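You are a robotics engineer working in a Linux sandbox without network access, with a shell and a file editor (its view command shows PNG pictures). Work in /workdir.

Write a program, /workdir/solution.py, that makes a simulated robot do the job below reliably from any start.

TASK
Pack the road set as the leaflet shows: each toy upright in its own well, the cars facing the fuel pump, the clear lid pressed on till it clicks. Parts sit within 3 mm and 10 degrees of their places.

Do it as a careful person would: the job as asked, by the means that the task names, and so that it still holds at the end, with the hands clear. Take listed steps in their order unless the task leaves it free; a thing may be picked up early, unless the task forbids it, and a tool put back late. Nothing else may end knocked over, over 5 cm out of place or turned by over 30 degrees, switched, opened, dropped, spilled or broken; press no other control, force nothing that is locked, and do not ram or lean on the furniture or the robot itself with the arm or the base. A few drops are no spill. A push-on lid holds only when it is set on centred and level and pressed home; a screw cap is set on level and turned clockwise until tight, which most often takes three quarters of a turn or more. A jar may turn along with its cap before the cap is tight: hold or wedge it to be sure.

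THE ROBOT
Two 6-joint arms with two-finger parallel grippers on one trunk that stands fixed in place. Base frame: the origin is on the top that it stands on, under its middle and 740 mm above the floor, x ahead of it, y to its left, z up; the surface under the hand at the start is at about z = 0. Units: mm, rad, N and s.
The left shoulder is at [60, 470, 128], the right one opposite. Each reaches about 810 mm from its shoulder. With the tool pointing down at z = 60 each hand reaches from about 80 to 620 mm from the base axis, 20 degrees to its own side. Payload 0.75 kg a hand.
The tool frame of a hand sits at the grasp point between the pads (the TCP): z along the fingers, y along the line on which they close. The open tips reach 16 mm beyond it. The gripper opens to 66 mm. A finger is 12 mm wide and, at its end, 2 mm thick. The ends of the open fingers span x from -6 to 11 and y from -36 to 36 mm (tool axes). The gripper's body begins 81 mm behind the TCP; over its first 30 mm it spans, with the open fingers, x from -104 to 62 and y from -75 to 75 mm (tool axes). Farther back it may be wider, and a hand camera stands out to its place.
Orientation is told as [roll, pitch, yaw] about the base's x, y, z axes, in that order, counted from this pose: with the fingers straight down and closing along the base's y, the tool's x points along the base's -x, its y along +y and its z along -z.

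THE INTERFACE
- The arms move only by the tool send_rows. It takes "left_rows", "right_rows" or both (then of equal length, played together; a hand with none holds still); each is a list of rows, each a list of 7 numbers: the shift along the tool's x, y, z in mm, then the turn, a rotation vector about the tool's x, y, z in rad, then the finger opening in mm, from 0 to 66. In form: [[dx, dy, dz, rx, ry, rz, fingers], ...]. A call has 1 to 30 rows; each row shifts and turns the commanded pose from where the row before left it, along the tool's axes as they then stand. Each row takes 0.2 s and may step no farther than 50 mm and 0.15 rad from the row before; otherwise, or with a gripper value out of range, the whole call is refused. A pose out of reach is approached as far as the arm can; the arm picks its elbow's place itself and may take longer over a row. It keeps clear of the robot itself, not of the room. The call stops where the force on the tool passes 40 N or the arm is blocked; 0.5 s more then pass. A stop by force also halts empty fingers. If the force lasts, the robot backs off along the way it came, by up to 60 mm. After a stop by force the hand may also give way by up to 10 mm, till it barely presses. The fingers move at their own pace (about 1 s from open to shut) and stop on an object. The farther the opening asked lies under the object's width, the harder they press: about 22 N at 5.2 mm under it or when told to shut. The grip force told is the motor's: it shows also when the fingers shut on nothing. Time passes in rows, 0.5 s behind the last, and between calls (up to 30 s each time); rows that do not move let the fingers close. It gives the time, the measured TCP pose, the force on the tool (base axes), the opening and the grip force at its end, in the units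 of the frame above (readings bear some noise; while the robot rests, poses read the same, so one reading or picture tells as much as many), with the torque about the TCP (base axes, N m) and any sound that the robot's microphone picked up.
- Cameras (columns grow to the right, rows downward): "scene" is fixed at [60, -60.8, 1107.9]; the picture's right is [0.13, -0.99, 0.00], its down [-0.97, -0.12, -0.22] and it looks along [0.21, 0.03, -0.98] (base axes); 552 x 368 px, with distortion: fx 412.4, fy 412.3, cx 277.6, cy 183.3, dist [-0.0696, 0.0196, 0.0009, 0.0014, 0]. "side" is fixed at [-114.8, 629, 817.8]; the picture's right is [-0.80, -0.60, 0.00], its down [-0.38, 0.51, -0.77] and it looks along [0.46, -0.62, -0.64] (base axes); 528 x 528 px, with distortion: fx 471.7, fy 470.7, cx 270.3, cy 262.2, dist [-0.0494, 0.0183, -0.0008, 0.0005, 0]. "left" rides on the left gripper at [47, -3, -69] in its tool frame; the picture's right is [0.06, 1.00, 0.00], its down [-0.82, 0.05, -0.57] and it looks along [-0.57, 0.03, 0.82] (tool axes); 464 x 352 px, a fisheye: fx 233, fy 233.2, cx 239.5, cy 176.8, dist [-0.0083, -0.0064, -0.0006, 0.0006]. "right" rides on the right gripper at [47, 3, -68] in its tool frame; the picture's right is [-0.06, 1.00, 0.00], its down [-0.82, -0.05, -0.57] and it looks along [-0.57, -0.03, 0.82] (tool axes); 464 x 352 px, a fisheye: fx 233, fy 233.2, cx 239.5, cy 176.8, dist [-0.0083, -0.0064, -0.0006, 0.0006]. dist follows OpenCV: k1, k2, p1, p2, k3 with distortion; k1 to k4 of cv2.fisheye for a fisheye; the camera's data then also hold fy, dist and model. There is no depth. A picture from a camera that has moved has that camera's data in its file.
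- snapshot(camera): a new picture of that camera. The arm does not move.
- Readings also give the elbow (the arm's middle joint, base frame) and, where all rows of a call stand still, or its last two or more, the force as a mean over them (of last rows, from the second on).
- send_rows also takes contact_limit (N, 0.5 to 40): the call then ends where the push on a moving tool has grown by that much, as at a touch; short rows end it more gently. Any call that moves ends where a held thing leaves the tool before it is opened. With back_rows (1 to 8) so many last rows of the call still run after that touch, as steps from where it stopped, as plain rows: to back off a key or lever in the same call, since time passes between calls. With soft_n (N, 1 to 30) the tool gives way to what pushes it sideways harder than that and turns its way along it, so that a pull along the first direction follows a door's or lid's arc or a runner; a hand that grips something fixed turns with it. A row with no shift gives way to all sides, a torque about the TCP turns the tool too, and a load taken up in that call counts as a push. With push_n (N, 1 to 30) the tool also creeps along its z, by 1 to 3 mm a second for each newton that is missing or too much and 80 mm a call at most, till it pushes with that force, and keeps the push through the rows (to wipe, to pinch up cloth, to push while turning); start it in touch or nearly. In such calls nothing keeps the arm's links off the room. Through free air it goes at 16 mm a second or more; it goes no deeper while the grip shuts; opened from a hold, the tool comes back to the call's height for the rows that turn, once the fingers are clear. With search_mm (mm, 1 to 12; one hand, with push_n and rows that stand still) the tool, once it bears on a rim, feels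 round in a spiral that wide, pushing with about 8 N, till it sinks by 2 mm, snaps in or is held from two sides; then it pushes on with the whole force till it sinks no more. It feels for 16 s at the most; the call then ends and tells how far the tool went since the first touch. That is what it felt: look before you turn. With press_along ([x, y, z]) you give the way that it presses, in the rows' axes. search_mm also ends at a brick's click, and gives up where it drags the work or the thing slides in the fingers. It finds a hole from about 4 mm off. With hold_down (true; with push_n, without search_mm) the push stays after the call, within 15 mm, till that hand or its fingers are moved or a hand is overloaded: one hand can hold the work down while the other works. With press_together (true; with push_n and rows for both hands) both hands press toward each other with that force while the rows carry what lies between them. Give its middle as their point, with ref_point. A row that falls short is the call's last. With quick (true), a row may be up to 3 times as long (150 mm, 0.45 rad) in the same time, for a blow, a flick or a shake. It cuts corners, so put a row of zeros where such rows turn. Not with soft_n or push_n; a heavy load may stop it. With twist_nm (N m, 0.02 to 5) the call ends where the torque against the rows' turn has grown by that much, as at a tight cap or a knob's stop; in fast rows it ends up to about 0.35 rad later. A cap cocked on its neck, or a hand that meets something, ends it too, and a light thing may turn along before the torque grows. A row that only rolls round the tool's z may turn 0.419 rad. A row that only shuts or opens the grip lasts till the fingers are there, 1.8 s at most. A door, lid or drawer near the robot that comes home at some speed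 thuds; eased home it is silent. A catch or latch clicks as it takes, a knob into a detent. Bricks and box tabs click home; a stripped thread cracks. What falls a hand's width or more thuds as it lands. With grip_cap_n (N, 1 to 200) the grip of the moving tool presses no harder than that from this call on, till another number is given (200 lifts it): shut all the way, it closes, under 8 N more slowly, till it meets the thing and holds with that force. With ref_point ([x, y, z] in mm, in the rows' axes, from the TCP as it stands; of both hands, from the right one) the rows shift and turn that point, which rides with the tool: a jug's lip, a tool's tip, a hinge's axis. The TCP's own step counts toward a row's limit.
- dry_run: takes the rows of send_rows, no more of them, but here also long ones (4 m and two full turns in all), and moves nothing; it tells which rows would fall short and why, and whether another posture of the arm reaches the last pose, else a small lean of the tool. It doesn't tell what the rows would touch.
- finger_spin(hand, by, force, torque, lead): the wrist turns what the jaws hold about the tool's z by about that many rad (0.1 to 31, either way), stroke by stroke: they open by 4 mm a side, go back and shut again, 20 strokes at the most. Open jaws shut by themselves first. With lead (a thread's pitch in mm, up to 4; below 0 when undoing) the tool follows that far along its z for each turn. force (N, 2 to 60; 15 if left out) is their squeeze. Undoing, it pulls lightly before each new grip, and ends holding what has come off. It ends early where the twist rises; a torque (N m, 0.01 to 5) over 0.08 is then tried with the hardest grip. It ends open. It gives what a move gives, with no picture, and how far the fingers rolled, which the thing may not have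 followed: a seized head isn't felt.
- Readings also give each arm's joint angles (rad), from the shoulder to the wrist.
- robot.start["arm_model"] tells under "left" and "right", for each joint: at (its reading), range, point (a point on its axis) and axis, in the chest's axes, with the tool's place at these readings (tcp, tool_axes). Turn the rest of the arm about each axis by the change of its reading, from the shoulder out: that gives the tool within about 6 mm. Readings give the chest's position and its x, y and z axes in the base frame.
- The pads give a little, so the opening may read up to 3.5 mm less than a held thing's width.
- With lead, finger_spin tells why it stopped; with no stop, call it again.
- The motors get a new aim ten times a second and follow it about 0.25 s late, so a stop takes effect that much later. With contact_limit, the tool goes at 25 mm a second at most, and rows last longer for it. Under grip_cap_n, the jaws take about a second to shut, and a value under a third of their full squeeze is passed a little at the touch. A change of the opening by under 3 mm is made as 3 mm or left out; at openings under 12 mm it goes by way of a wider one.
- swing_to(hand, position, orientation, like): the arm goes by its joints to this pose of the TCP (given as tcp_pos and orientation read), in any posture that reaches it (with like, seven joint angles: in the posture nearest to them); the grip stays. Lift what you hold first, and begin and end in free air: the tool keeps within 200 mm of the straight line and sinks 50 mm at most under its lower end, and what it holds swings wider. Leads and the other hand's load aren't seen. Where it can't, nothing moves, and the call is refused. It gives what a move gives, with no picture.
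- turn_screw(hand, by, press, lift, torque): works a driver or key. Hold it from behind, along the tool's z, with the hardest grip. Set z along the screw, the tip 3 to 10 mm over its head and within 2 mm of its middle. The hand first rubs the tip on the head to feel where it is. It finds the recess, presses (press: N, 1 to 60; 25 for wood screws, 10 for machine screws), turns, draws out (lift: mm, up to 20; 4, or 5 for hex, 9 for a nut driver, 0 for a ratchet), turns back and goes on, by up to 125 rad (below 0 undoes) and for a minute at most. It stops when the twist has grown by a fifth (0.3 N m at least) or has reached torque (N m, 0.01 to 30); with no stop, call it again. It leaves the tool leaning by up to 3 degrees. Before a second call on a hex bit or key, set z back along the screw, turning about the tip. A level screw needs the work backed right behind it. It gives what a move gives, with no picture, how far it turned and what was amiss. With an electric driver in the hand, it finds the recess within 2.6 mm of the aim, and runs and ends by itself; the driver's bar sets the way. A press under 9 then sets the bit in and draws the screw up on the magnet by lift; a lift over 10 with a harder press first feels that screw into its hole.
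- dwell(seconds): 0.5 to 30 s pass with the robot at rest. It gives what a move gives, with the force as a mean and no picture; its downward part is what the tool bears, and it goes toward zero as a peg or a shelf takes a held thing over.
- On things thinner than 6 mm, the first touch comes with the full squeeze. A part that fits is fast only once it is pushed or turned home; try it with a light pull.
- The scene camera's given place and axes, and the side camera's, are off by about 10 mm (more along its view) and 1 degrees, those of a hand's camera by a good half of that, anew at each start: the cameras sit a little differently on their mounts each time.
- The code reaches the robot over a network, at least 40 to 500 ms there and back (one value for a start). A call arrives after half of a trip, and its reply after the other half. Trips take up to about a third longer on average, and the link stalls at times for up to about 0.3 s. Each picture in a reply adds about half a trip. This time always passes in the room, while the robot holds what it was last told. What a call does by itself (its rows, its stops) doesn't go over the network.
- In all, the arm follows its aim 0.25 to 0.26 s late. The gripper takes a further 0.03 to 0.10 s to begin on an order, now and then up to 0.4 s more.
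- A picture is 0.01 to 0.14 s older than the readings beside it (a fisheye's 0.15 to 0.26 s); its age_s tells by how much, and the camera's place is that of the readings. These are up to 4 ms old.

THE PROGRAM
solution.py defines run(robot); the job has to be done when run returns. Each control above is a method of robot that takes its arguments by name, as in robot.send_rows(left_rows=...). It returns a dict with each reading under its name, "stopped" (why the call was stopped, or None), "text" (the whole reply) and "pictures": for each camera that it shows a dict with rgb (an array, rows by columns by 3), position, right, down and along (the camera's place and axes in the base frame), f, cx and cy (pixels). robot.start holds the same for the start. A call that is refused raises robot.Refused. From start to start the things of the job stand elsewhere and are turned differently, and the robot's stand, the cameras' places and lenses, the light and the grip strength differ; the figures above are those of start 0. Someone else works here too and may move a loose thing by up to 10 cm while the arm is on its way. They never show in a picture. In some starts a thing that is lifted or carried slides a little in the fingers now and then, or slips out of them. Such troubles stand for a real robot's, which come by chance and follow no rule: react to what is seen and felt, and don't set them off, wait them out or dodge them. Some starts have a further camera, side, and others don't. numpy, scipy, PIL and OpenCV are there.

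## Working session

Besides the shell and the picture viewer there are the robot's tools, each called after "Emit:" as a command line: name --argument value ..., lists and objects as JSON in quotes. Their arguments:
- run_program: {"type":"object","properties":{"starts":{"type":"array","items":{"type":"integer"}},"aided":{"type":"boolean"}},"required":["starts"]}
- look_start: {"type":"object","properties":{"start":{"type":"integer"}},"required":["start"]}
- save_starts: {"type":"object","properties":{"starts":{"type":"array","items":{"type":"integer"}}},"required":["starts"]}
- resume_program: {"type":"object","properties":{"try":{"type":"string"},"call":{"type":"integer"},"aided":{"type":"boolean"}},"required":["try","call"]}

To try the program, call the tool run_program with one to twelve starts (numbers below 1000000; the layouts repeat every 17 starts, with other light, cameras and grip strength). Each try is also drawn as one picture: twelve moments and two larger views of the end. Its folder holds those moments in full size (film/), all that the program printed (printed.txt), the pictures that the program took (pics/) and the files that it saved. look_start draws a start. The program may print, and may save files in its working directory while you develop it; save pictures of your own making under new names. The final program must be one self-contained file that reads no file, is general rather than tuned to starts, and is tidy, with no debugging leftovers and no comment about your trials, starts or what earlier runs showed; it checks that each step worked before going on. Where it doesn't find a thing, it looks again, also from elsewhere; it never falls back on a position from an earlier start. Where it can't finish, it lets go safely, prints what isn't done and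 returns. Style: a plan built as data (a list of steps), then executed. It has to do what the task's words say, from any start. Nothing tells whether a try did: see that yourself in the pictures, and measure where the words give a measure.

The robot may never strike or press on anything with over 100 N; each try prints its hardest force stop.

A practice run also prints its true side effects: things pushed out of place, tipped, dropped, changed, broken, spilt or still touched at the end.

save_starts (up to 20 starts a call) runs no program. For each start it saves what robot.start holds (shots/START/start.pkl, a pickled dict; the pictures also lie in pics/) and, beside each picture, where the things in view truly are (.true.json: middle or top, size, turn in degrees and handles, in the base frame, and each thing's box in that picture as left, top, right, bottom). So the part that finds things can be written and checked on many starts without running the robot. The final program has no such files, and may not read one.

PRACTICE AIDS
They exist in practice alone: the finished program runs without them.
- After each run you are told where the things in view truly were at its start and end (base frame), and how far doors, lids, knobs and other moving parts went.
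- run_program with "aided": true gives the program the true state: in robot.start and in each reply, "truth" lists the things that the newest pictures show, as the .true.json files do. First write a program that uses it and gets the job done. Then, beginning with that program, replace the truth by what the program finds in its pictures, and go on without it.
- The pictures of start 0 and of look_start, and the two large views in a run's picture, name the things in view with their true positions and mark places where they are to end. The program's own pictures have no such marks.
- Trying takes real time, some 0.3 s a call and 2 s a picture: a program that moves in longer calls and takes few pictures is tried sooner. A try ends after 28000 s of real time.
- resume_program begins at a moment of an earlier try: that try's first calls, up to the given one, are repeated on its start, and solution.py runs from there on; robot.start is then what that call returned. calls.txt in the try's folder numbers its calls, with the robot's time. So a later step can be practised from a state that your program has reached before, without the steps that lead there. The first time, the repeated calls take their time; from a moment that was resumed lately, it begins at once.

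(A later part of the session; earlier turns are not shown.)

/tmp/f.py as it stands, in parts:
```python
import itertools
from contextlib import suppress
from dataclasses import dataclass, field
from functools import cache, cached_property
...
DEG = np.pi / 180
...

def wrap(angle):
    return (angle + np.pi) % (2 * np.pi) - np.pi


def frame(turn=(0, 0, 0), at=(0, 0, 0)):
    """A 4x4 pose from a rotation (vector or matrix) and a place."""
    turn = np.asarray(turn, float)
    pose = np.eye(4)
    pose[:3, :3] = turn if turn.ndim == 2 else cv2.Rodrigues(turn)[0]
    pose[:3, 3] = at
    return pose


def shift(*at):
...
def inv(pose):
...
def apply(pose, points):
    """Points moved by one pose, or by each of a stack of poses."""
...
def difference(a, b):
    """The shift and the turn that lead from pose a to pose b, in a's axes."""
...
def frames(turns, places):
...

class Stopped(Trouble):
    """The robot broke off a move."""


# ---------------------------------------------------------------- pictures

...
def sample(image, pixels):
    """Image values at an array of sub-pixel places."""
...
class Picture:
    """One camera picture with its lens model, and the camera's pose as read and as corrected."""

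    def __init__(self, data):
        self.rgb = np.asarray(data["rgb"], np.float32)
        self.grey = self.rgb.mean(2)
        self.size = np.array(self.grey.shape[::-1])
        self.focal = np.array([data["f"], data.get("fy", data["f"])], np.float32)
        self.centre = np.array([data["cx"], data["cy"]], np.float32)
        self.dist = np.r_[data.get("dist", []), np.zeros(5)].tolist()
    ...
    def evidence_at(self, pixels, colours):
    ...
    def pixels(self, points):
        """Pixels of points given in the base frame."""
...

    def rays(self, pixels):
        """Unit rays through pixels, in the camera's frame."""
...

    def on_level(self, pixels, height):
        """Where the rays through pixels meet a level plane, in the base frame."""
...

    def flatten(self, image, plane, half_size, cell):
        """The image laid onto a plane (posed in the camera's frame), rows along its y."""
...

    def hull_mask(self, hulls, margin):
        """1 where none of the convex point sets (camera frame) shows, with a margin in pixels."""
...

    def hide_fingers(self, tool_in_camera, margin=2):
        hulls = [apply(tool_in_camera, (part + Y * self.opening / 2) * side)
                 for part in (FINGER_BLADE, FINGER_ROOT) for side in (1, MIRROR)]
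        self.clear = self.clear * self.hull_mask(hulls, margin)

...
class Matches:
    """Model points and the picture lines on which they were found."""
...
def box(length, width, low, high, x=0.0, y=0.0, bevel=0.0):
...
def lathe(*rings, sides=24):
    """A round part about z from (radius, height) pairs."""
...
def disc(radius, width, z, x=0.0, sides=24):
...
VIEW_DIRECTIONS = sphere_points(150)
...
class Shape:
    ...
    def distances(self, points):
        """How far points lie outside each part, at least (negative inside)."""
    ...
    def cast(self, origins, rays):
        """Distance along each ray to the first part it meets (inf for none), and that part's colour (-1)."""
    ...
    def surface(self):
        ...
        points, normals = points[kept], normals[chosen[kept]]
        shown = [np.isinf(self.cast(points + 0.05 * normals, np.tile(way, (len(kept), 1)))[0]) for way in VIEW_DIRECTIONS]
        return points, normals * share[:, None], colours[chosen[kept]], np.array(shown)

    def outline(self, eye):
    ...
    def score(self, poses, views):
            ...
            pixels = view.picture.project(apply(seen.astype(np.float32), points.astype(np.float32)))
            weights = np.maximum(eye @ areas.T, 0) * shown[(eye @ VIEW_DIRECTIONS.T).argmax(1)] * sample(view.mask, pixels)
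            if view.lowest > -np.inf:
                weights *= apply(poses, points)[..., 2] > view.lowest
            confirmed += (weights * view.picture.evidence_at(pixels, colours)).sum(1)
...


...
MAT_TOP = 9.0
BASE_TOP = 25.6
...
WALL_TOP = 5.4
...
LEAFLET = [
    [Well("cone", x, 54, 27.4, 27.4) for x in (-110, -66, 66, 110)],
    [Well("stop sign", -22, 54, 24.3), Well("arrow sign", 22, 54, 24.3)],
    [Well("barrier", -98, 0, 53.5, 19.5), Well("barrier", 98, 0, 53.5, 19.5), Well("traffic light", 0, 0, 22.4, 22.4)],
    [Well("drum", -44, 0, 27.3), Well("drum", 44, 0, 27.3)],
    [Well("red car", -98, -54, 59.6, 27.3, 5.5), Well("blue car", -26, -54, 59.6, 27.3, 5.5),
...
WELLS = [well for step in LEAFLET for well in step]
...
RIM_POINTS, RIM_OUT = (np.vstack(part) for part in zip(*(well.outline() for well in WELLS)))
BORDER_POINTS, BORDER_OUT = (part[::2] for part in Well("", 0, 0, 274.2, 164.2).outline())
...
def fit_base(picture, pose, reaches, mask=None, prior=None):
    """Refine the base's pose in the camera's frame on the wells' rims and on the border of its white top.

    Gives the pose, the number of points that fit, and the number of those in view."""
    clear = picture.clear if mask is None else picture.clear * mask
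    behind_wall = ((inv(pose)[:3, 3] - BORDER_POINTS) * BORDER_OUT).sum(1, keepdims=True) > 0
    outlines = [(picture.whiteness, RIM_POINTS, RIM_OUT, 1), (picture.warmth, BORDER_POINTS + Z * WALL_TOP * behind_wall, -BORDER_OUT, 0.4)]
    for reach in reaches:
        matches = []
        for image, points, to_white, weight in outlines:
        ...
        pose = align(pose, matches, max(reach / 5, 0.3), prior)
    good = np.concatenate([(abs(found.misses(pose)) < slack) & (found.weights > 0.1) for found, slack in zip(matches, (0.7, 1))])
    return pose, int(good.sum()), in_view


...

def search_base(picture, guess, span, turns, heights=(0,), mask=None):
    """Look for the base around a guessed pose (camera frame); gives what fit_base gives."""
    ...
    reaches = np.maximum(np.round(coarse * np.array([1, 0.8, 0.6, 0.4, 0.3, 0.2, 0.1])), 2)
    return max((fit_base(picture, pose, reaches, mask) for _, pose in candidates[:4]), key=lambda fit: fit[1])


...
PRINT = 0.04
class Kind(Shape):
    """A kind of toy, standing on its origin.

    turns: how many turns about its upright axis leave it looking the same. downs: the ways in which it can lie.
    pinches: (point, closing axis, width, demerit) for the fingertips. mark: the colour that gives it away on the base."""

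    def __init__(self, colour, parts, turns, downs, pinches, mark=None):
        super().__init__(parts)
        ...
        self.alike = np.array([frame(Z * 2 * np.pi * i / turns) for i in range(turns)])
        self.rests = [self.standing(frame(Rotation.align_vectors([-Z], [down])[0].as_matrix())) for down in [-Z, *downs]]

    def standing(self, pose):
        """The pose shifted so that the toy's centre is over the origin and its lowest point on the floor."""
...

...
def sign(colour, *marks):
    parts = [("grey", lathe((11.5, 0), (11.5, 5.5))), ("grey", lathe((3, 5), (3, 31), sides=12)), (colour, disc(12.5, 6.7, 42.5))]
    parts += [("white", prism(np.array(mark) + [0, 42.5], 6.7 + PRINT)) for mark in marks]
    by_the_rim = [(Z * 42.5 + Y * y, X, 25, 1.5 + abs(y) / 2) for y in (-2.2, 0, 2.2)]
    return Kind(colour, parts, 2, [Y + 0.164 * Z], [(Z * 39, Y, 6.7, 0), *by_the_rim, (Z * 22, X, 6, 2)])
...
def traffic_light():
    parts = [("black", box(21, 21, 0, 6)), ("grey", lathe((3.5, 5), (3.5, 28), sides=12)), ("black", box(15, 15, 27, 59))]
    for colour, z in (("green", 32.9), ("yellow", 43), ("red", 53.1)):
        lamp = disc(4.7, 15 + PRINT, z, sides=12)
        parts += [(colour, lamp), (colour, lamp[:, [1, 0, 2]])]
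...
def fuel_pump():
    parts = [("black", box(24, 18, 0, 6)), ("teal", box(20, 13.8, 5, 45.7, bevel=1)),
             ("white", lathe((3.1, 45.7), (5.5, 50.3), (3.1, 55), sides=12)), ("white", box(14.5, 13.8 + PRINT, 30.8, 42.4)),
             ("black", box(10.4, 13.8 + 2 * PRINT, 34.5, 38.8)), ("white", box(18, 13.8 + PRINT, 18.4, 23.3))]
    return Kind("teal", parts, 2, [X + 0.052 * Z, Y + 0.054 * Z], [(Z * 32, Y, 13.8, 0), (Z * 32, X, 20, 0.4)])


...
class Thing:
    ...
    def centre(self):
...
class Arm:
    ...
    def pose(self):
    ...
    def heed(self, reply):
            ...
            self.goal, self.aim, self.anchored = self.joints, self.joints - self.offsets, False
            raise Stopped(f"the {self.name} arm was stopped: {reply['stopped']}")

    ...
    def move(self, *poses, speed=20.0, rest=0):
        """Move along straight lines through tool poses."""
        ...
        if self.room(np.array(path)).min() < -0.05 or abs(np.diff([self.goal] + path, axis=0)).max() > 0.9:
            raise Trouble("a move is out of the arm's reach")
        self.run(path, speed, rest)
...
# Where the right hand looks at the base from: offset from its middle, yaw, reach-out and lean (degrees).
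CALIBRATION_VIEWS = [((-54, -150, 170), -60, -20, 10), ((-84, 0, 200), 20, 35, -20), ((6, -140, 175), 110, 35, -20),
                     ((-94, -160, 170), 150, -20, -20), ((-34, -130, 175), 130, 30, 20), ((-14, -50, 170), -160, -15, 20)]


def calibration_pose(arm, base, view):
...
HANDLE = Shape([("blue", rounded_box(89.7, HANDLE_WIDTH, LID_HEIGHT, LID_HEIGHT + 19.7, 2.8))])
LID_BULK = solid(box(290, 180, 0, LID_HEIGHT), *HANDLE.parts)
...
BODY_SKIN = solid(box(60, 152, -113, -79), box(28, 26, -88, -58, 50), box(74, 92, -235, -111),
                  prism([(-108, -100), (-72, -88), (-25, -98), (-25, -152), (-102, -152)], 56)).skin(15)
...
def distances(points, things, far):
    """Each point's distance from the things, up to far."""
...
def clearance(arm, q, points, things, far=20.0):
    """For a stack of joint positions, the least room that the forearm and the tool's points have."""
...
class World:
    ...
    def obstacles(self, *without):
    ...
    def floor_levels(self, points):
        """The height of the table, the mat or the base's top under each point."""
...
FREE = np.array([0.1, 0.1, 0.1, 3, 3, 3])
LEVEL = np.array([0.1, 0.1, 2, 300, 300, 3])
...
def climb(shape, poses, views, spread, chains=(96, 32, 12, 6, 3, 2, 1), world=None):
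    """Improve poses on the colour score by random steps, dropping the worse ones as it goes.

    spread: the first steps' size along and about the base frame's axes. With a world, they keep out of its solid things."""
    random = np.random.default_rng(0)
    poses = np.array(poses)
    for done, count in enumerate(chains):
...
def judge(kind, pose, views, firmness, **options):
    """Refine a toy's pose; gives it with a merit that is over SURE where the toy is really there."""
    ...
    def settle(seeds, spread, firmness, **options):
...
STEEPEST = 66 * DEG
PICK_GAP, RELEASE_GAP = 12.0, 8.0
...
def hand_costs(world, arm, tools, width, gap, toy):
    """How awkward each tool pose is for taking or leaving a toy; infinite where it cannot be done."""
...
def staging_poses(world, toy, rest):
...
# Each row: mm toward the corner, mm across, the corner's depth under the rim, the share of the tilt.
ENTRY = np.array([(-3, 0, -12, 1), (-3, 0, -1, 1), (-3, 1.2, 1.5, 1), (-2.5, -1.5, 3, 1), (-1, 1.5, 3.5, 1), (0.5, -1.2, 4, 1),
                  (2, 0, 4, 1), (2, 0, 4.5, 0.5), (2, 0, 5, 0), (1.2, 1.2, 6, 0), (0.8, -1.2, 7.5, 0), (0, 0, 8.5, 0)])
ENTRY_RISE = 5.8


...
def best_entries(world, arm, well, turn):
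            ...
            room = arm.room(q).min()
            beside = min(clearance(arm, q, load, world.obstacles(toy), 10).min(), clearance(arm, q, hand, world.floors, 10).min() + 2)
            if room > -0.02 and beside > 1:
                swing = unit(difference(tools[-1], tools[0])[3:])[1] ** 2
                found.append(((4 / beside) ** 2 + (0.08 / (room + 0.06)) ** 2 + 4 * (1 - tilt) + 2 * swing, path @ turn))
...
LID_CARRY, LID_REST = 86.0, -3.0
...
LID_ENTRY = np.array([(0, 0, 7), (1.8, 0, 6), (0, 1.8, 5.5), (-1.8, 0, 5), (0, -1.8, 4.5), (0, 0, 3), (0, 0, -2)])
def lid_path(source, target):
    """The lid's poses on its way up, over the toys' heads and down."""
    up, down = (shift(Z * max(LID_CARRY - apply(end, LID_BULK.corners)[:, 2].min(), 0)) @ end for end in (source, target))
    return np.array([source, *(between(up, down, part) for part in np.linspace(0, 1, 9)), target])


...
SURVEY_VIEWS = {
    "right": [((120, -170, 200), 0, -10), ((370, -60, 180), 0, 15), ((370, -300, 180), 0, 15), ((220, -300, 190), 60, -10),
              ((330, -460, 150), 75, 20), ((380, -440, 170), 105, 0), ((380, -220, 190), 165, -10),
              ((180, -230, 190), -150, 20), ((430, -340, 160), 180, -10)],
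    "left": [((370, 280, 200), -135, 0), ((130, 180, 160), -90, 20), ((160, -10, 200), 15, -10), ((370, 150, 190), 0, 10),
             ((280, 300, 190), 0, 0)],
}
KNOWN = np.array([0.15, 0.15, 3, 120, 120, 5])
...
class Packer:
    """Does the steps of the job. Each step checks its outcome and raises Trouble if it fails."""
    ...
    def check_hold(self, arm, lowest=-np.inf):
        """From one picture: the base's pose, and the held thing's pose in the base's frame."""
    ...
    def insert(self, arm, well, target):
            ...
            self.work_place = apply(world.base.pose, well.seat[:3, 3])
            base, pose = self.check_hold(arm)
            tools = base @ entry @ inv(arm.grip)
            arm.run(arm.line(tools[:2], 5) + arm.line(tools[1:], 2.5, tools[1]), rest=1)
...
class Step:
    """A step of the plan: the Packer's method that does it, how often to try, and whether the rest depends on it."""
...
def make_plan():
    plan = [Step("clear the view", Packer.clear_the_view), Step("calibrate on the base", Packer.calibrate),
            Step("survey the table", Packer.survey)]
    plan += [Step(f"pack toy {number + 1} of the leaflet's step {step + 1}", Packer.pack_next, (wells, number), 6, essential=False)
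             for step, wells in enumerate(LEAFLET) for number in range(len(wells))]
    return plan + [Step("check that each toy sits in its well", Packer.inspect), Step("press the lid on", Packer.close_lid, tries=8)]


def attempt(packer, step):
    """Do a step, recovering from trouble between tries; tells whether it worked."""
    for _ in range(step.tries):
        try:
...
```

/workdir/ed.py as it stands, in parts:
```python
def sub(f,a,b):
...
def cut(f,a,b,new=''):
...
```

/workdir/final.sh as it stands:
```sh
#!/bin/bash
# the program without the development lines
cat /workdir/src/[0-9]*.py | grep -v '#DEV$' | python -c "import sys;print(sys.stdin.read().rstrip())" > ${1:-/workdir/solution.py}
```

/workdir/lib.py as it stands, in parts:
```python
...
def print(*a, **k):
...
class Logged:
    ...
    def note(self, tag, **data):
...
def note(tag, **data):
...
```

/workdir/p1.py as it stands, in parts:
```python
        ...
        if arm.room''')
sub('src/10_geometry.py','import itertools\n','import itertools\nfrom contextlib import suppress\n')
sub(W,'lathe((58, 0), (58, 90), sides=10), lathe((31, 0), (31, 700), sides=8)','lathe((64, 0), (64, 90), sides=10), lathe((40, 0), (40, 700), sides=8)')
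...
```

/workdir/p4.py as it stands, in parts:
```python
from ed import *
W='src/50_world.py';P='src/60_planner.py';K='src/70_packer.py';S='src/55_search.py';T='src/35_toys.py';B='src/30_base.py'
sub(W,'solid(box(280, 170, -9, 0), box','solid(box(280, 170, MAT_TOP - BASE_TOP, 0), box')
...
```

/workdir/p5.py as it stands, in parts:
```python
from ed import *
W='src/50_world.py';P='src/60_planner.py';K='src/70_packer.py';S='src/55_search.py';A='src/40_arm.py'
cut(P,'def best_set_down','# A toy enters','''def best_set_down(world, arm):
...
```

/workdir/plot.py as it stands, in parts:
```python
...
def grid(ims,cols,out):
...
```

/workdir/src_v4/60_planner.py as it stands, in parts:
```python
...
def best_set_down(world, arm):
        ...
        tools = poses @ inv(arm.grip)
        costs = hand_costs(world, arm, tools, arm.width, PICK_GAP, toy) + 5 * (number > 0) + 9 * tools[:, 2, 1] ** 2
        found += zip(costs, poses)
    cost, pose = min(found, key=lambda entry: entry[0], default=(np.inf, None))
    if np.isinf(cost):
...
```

```bash
cd /workdir && cat > p6.py <<'EOF'
from ed import *
import glob
R={}
def L(f,n,text,count=1): R.setdefault(f,[]).append((n,count,text.strip('\n')))
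f='25_shapes'
L(f,113,'''
        sides = triangles[:, 1:] - triangles[:, :1]
        areas = np.linalg.norm(np.cross(sides[:, 0], sides[:, 1]), axis=1) / 2''')
L(f,124,'''
        shown = [np.isinf(self.cast(points + 0.05 * normals, np.tile(way, (len(kept), 1)))[0])
                 for way in VIEW_DIRECTIONS]''')
L(f,137,'''
        in_front = (abs(np.minimum(near, far) - 1) < 0.01) | (np.minimum(before, after) < 0)
        active = ((before != after) | crease) & in_front''')
L(f,154,'''
            lines = (pixels[:, None] + normals[:, None] * (middles + way)[:, None] for way in (sign, -sign))
            inside, outside = (picture.evidence_at(line, colours[:, None]) for line in lines)''',2)
L(f,159,'''
        targets = pixels + normals * found[:, None]
        return Matches(picture, to_camera, points, targets, normals, np.clip(merit * 5 - 0.2, 0, 1))''')
L(f,169,'''
            weights = np.maximum(eye @ areas.T, 0) * shown[(eye @ VIEW_DIRECTIONS.T).argmax(1)]
            weights *= sample(view.mask, pixels)''')
f='30_base'
L(f,52,'''
WELL_PLACES = np.array([(well.x, well.y) for well in WELLS])
WELL_SIZES = np.array([(well.length, well.width or well.length) for well in WELLS])''')
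L(f,64,'''
    outlines = [(picture.whiteness, RIM_POINTS, RIM_OUT, 1),
                (picture.warmth, BORDER_POINTS + Z * WALL_TOP * behind_wall, -BORDER_OUT, 0.4)]''')
L(f,69,'''
            seen = (sample(picture.clear, pixels - 2 * normals) * sample(clear, pixels + 1.5 * normals)
                    * sample(clear, pixels + 3 * normals)) > 0.99''')
L(f,74,'''
            weights = weight * np.clip(contrast * 9 - 0.35, 0, 1)
            matches.append(Matches(picture, np.eye(4), points[seen], targets, normals, weights))''')
L(f,79,'''
    good = np.concatenate([(abs(found.misses(pose)) < slack) & (found.weights > 0.1)
                           for found, slack in zip(matches, (0.7, 1))])''')
L(f,89,'''
    parts = [np.maximum(part, [-np.inf, -np.inf, BASE_TOP]) for part in parts if part[:, 2].max() > BASE_TOP]
    mask = picture.hull_mask([apply(to_camera, part) for part in parts], 0)''')
f='35_toys'
L(f,10,'''
    pinches: (point, closing axis, width, demerit) for the fingertips.
    mark: the colour that gives it away on the base."""''')
L(f,17,'''
        self.rests = [self.standing(frame(Rotation.align_vectors([-Z], [down])[0].as_matrix()))
                      for down in [-Z, *downs]]''')
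L(f,30,'''
    pinches = [(Z * 24, axis, 14.6, 0.2 * (i > 0)) for i, axis in enumerate(axes)]
    return Kind("orange", parts, 4, [X + 0.218 * Z], pinches)''')
L(f,40,'''
    parts = [("grey", lathe((11.5, 0), (11.5, 5.5))), ("grey", lathe((3, 5), (3, 31), sides=12)),
             (colour, disc(12.5, 6.7, 42.5))]''')
L(f,57,'''
    parts = [("black", box(21, 21, 0, 6)), ("grey", lathe((3.5, 5), (3.5, 28), sides=12)),
             ("black", box(15, 15, 27, 59))]''')
L(f,66,'''
             ("white", lathe((3.1, 45.7), (5.5, 50.3), (3.1, 55), sides=12)),
             ("white", box(14.5, 13.8 + PRINT, 30.8, 42.4)), ("black", box(10.4, 13.8 + 2 * PRINT, 34.5, 38.8)),
             ("white", box(18, 13.8 + PRINT, 18.4, 23.3))]''',2)
L(f,76,'''
    pinches = [(np.array([-4, 0, 20]), Y, 21.2, 0), (Z * 11, Y, 24, 1), (Z * 11, X, 58, 2)]
    return Kind(colour, parts, 1, [Y, -Y, Z], pinches)''')
f='40_arm'
L(f,51,'''
        axes = [waist[..., 2], waist[..., 1], waist[..., 1], fore[..., 0], bent[..., 1], bent[..., 0]]
        return elbow, wrist, tool, axes''')
L(f,119,'''
        heard = str(reply.get("heard"))
        if self.held and self.held.name == "lid" and ("snap" in heard or "click" in heard):''')
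L(f,169,'''
            length, turn = np.linalg.norm(change[:3]), np.linalg.norm(change[3:])
            count = int(np.ceil(max(length / step, turn / min(0.1, step / 80), 1e-6)))''')
f='45_calibration'
L(f,23,'''
        misses = [difference(base @ inv(seen), camera) for (_, seen), camera in zip(sightings, cameras)]
        return np.array(misses) * [1, 1, 1, 300, 300, 400]''')
L(f,36,'''
CALIBRATION_VIEWS = [((-54, -150, 170), -60, -20, 10), ((-84, 0, 200), 20, 35, -20),
                     ((6, -140, 175), 110, 35, -20), ((-94, -160, 170), 150, -20, -20),
                     ((-34, -130, 175), 130, 30, 20), ((-14, -50, 170), -160, -15, 20)]''',2)
f='50_world'
L(f,104,'''
        things = self.fixtures + self.toys + lid + [self.unexplored]
        return [thing for thing in things if thing and thing not in without]''')
L(f,117,'''
        on_base = apply(inv(self.base.pose), points)[..., None, :2]
        beside_wells = (abs(on_base - WELL_PLACES) - WELL_SIZES / 2).max(-1).min(-1)''')
L(f,133,'''
        """The toy's pose, with the likelier end of a drum as its top.

        A drum's ends look alike; one that lies has tipped off the mat or from its last place, top outward."""''')
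L(f,160,'''
                turn = miss[3:5] if toy.name in ("drum", "cone") else miss[3:]
                if np.linalg.norm(miss[:3]) < 4.5 and np.linalg.norm(turn) < 10 * DEG:''')
f='55_search'
L(f,22,'''
    spread: the first steps' size along and about the base frame's axes.
    With a world, the poses keep out of its solid things."""''')
L(f,73,'''
    hulls = [apply(to_camera @ thing.pose, part) for thing in things for part in thing.shape.parts]
    return picture.clear * picture.hull_mask(hulls, margin)''')
L(f,136,'''
            seeds = [pose] * 10 * (number % 3 == 0) + list(frames(turns, point - turns @ kind.centre))
            leaning = settle(seeds, [5, 5, 5, 0.25, 0.25, 0.25], FREE)''')
L(f,142,'''
    """Where a missing toy might be, in its wells, on the table or on the base: (place, pose, merit, views)."""''')
L(f,160,'''
    """Add the missing toys that the pictures show to the world; gives (merit, name, place) for what might be one."""''')
L(f,221,'''
            reaches = (6, 4, 3, 2, 2)
            seeds = [shift(*point[:2], MAT_TOP + HANDLE.centre[2]) @ turn for turn in turns]
            rough = climb(HANDLE, seeds, views, [15, 15, 0, 0, 0, 0.1])
            level = judge(HANDLE, rough, views, LEVEL, reaches=reaches)
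            rough = climb(HANDLE, [shift(point) @ turn for turn in turns], views, [12, 12, 10, 0.15, 0.15, 0.1])
            askew = judge(HANDLE, rough, views, FREE, reaches=reaches)''',4)
f='60_planner'
L(f,24,'''
    pitches = np.arange(0, 360, step) * DEG
    for (point, axis, width, demerit), side, pitch in itertools.product(pinches, (1, -1), pitches):''')
L(f,50,'''
        behind = clearance(arm, q, BODY_SKIN, others + world.floors, 15)
        beside = np.minimum(distances(fingers, others, 12).min(1), behind - 3)''')
L(f,61,'''
    """For toy poses that differ only in place and yaw: each grasp's cost, and the look-alike pose that suits it."""''')
L(f,67,'''
    from_above = (tools[0, :, :, 2, 2] < -np.cos(STEEPEST)) & (abs(tools[0, :, :, 2, 1]) < 0.6)
    for width in set(widths):
        turns, numbers = np.nonzero(from_above & (widths == width))''',2)
L(f,81,'''
    rings = [world.floor_levels(grid + way) for way in lathe((toy.shape.radius + 4, 0), sides=8)]''')
L(f,86,'''
    x, y, _ = grid.T
    for zone in (abs(y) < 90, abs(y) < 130, (y < -150) & (x > 220), y > 130):
        best = np.argmax(room * zone - 0.03 * np.hypot(x - 260, y + 100))''',2)
L(f,159,'''
    """The best pose in which to leave the held toy with its present grip: upright, lying, as held, or where it was."""''')
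L(f,163,'''
        poses = staging_poses(world, toy, rest).reshape(-1, 1, 4, 4) @ toy.shape.alike
        poses = shift(Z * drop) @ poses.reshape(-1, 4, 4)''')
L(f,165,'''
        costs = hand_costs(world, arm, tools, arm.width, PICK_GAP, toy)
        found += zip(costs + demerit + 2 * drop + 9 * tools[:, 2, 1] ** 2, poses)''')
L(f,171,'''
ENTRY = np.array([(-3, 0, -12, 1), (-3, 0, -1, 1), (-3, 1.2, 1.5, 1), (-2.5, -1.5, 3, 1), (-1, 1.5, 3.5, 1),
                  (0.5, -1.2, 4, 1), (2, 0, 4, 1), (2, 0, 4.5, 0.5), (2, 0, 5, 0), (1.2, 1.2, 6, 0),
                  (0.8, -1.2, 7.5, 0), (0, 0, 8.5, 0)])''',2)
L(f,186,'''
    """The ways into a well, one for each corner or side. A car's wheels go in sideways, then its ends lengthwise."""''')
L(f,198,'''
    """The ways into the well that the arm and the neighbours allow.

    Roomy ones that do not swing the toy in the fingers come first."""''')
L(f,207,'''
            beside = min(clearance(arm, q, load, world.obstacles(toy), 10).min(),
                         clearance(arm, q, hand, world.floors, 10).min() + 2)''')
L(f,210,'''
                cost = (4 / beside) ** 2 + (0.08 / (room + 0.06)) ** 2 + 4 * (1 - tilt) + 2 * swing
                found.append((cost, path @ turn))''')
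L(f,222,'''
    up, down = (shift(Z * max(LID_CARRY - apply(end, LID_BULK.corners)[:, 2].min(), 0)) @ end
                for end in (source, target))''')
f='70_packer'
L(f,5,'''
    "right": [((120, -170, 200), 0, -10), ((370, -60, 180), 0, 15), ((370, -300, 180), 0, 15),
              ((220, -300, 190), 60, -10), ((330, -460, 150), 75, 20), ((380, -440, 170), 105, 0),
              ((380, -220, 190), 165, -10), ((180, -230, 190), -150, 20), ((430, -340, 160), 180, -10)],
    "left": [((370, 280, 200), -135, 0), ((130, 180, 160), -90, 20), ((160, -10, 200), 15, -10),
             ((370, 150, 190), 0, 10), ((280, 300, 190), 0, 0)],''',5)
L(f,100,'''
            middle = inv(picture.pose) @ shift(340, 0, BASE_TOP)
            seen, count, in_view = search_base(picture, middle, 170, np.arange(0, 360, 5) * DEG)''')
L(f,117,'''
            guess = inv(picture.pose) @ base
            seen, count, in_view = search_base(picture, guess, 100, np.arange(-16, 17, 4) * DEG, (-15, 15))''')
L(f,163,'''
        """The base's pose in a picture, near its known place, and the share that fits (None if it hardly shows)."""''')
L(f,182,'''
        shares = {picture: sample(picture.clear, picture.pixels(rims)).mean() for picture in pictures}
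        showing = [picture for picture in pictures if shares[picture] > 0.3]
        showing.sort(key=lambda picture: -shares[picture] / np.linalg.norm(picture.pose[:3, 3] - rims.mean(0)))''',2)
L(f,187,'''
                    guess = inv(picture.pose) @ world.base.pose
                    seen, count, _ = search_base(picture, guess, 140, np.arange(-48, 49, 4) * DEG)''')
L(f,207,'''
            nearby = climb(kind, [toy.pose] * 6, views, [5, 5, 0, 0, 0, 0.15], (6, 3, 1, 1))
            fits.append(judge(kind, nearby, views, KNOWN))''')
L(f,445,'''
        """Lower the held lid over the base's wall, steering by the hand's camera; rest is in the base's frame."""''')
L(f,456,'''
                steps = [base @ shift(Z * height) @ hover for height in (max(miss[2], 3), 0)]
                arm.move(*(step @ inv(arm.grip) for step in steps), speed=6, rest=2)
            steps = [base @ shift(offset) @ rest for offset in LID_ENTRY * [width, width, 1]]
            arm.move(*(step @ inv(arm.grip) for step in steps), speed=2.5, rest=2)''',2)
L(f,469,'''
        presses = [([still] * 12, dict(push_n=30, press_along=way.tolist())), ([deeper] * 6 + [still] * 3, {})]
        for rows, options in presses * 2:''')
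L(f,495,'''
        """Bring the hands up and set down what they still hold; gives the places where things may have changed."""''')
f='90_main'
L(f,14,'''
    plan = [Step("clear the view", Packer.clear_the_view),
            Step("calibrate on the base", Packer.calibrate),
            Step("survey the table", Packer.survey)]
    for picture, wells in enumerate(LEAFLET, 1):
        for number in range(len(wells)):
            plan.append(Step(f"pack toy {number + 1} of the leaflet's step {picture}", Packer.pack_next,
                             (wells, number), tries=6, essential=False))
    return plan + [Step("check that each toy sits in its well", Packer.inspect),
                   Step("press the lid on", Packer.close_lid, tries=8)]''',5)
for f,edits in R.items():
    p=f'src/{f}.py';lines=open(p).read().split('\n')
    for n,c,t in sorted(edits,reverse=True): lines[n-1:n-1+c]=t.split('\n')
    open(p,'w').write('\n'.join(lines))
sub('src/10_geometry.py','import itertools\n','''"""Packs the road set: each toy into its well, in the leaflet's order, and then the lid.

The hands and their cameras are calibrated on the base's pattern of wells. The toys are found by fitting
coloured models to the hands' pictures. Each is pinched, regripped on the table where it lies badly or needs
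the other arm, tipped into its well under the hand's camera, and checked. The lid is pressed till it clicks.
After any trouble the hands are emptied, the place is looked over, and the step is tried again.

The plan and its execution are at the end of the file.
"""
import itertools
''')
sub('src/10_geometry.py','dataclass, field','dataclass')
cut('src/10_geometry.py','def wrap','def frame(','')
sub('src/10_geometry.py','''

class Stopped(Trouble):
    """The robot broke off a move."""
''','')
sub('src/40_arm.py','raise Stopped','raise Trouble')
sub('e21.py','raise Stopped','raise Trouble')
cut('src/20_pictures.py','    def on_level','    def flatten','')
sub('src/20_pictures.py','tool_in_camera, margin=2','tool_in_camera')
sub('src/20_pictures.py','self.hull_mask(hulls, margin)','self.hull_mask(hulls, 2)')
sub('src/30_base.py','heights=(0,), mask=None','heights=(0,)')
sub('src/30_base.py','''    clear = picture.clear if mask is None else picture.clear * mask
    layers = np.dstack([np.log(cv2.GaussianBlur(picture.whiteness, (0, 0), 0.7) + 15) * clear, clear])''','''    brightness = np.log(cv2.GaussianBlur(picture.whiteness, (0, 0), 0.7) + 15)
    layers = np.dstack([brightness * picture.clear, picture.clear])''')
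sub('src/30_base.py','fit_base(picture, pose, reaches, mask) for _','fit_base(picture, pose, reaches) for _')
EOF
cat ed.py; python p6.py && ./final.sh /tmp/f.py && python lint.py /tmp/f.py 120; diff -r src_v5 src | grep '^[<>]' | grep -v DEV | wc -l; diff src_v5/10_geometry.py src/10_geometry.py;  diff src_v5/20_pictures.py src/20_pictures.py
```

```text
def sub(f,a,b):
    f='/workdir/'+f;s=open(f).read(); assert s.count(a)==1,(f,a,s.count(a)); open(f,'w').write(s.replace(a,b))
def cut(f,a,b,new=''):
    f='/workdir/'+f;s=open(f).read(); i=s.index(a); j=s.index(b,i) if b else len(s); open(f,'w').write(s[:i]+new+s[j:])
undefined []
never given __init__ spacing
never given __init__ mark
unused local insert {'pose'}
2289 lines; long: 0 []
249
0a1,9
> """Packs the road set: each toy into its well, in the leaflet's order, and then the lid.
> 
> The hands and their cameras are calibrated on the base's pattern of wells. The toys are found by fitting
> coloured models to the hands' pictures. Each is pinched, regripped on the table where it lies badly or needs
> the other arm, tipped into its well under the hand's camera, and checked. The lid is pressed till it clicks.
> After any trouble the hands are emptied, the place is looked over, and the step is tried again.
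> 
> The plan and its execution are at the end of the file.
> """
3c12
< from dataclasses import dataclass, field
---
> from dataclasses import dataclass
24,27d32
< def wrap(angle):
<     return (angle + np.pi) % (2 * np.pi) - np.pi
< 
< 
106,109d110
< 
< 
< class Stopped(Trouble):
<     """The robot broke off a move."""
94,98d93
<     def on_level(self, pixels, height):
<         """Where the rays through pixels meet a level plane, in the base frame."""
<         rays = self.rays(pixels) @ self.pose[:3, :3].T
<         return self.pose[:3, 3] + rays * ((height - self.pose[2, 3]) / np.minimum(rays[..., 2:], -1e-3))
< 
115c110
<     def hide_fingers(self, tool_in_camera, margin=2):
---
>     def hide_fingers(self, tool_in_camera):
118c113
<         self.clear = self.clear * self.hull_mask(hulls, margin)
---
>         self.clear = self.clear * self.hull_mask(hulls, 2)
```

```bash
cd /workdir && export OMP_NUM_THREADS=1; python - <<'E'
from ed import *
sub('src/70_packer.py','''            base, pose = self.check_hold(arm)
            note("hover", off=difference(entry[0], pose),''','''            base, _ = self.check_hold(arm)
            note("hover", off=difference(entry[0], _),''')
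import ast,re
s=open('/tmp/f.py').read()
for c in ast.parse(s).body:
    if isinstance(c,ast.ClassDef):
        for f in c.body:
            if isinstance(f,ast.FunctionDef) and not re.search(r'\.'+f.name+r'\b',s): print(c.name,f.name)
    if isinstance(c,ast.FunctionDef) and len(re.findall(r'(?<![\w.])'+c.name+r'\(',s))<2: print(c.name)
E
grep -n "self.read\b\|\.read\b\|\.hulls\|\.edges" /tmp/f.py | head -20
```

```text
Picture rays
149:        self.pose = self.read = frame(u @ v, data["position"])
417:        self.hulls = [ConvexHull(points) for points in self.parts]
418:        planes = [np.unique(hull.equations.round(5), axis=0) for hull in self.hulls]
446:        for hull in self.hulls:
457:        points = np.vstack([self.corners, self.edges[:, 0], self.surface[0]])
473:        triangles = np.vstack([hull.points[hull.simplices] for hull in self.hulls])
474:        normals = np.vstack([hull.equations[:, :3] for hull in self.hulls])
475:        colours = np.repeat(self.colours, [len(hull.simplices) for hull in self.hulls])
496:        points, tangents, first, second = self.edges.transpose(1, 0, 2)
849:        self.mount = self.read_mount = inv(self.pose) @ Picture(first).read
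```

```bash
cd /workdir && export OMP_NUM_THREADS=1; python - <<'E'
from ed import *
cut('src/20_pictures.py','    def rays(self','    def flatten','')
sub('src/20_pictures.py','self.pose = self.read = frame','self.pose = frame')
sub('src/20_pictures.py',"and the camera's pose as read and as corrected.","and the camera's pose.")
sub('src/40_arm.py','Picture(first).read','Picture(first).pose')
E
./final.sh /tmp/f.py && python lint.py /tmp/f.py 120; ./build.sh lib.py dev.py; cat sr.py; time python sr.py '015_start1[0-4]' 2>&1 | tail; python q1.py cone 2>&1 | tail -5
```

```text
undefined []
never given __init__ spacing
never given __init__ mark
2277 lines; long: 0 []
# survey regression
from m1 import *
from n1 import TN,f
import time,lib
from multiprocessing import Pool
def one(run):
    st,log,notes=load(run);arms,base=arms_of(st,notes)
    a=[n[0] for n in notes if n[1]=='cal'][-1];b=[n[0] for n in notes if n[1]=='stock'][0]
    w=world_at(st,notes,b,arms);P=pics(log,notes,arms,a,b);w.toys=[]
    K=Packer.__new__(Packer);K.world=w;K.arms=[];K.follow_base(P)
    empty=[]
    for well in WELLS:
        kind=KINDS[well.toy];seat=w.base.pose@well.seat;V=views_of(w,kind,apply(seat,kind.centre),P)
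        empty.append((round(judge(kind,seat,V,SEATED)[1],2),well.toy))
    t0=time.time();hints=find_toys(w,P);dt=time.time()-t0
    T={}
    for l in [(0,0,st)]+log[a:b]:
        for t in l[2].get('truth',[]): T[(t['name'],tuple(t['centre']))]=t
    bad=[]
    for toy in w.toys:
        t=min((t for t in T.values() if t['name']==TN.get(toy.name,toy.name)),key=lambda t:np.linalg.norm(toy.centre-t['centre']))
        e=np.linalg.norm(toy.centre-t['centre']);tl=np.degrees(np.arccos(np.clip(toy.pose[2,2],-1,1)));per=360/toy.shape.turns
        dy=abs((np.degrees(heading(toy.pose))-t['yaw']+per/2)%per-per/2) if t['tilt']<5 and toy.name!='drum' else 0
        if e>10 or abs(tl-t['tilt'])>10 or dy>8: bad.append(f"{toy.name} e{e:.0f} t{tl:.0f}/{t['tilt']} dy{dy:.0f} m{toy.merit:.2f}")
    lo=min(w.toys,key=lambda t:t.merit)
    return f"{run} {dt:.0f}s min {lo.name} {lo.merit:.2f} empty {max(empty)[0]} {max(empty)[1]} {bad or ''} {w.missing() or ''} {[(round(float(m),2),f(p)) for m,n,p in sorted(hints,key=lambda h:-h[0]) if n in w.missing()][:3] or ''}"
if __name__=='__main__':
    with Pool(2) as pool:
        for s in pool.imap(one,[r[5:] for r in sorted(glob.glob('runs/'+sys.argv[1]))]): print(s,flush=True)
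015_start10 25s min drum 0.56 empty 0.17 barrier   
015_start11 38s min fuel pump 0.50 empty 0.2 barrier   
015_start13 63s min drum 0.48 empty 0.21 barrier   
015_start14 23s min drum 0.57 empty 0.21 barrier   
cone [-0.98 -0.    0.21] tip39 13s 14s 13s 12W 14s 13s
cone [-0. -0. -1.] tip43 7s 4W 7s 6W 4W 6W
cone [ 0. -0.  1.] tip8 -- -- -- -- -- --
real	1m34.985s
user	2m41.092s
sys	0m0.785s
```

```bash
cd /workdir && ./final.sh && cp solution.py final_019.py && cp -r src src_v6 && python -c "import solution" && grep -c "note(\|DEV\|traceback" solution.py; ls runs/018_start1
```

```text
0
calls.txt
film
film.png
log.pkl
pics
printed.txt
solution.py
```

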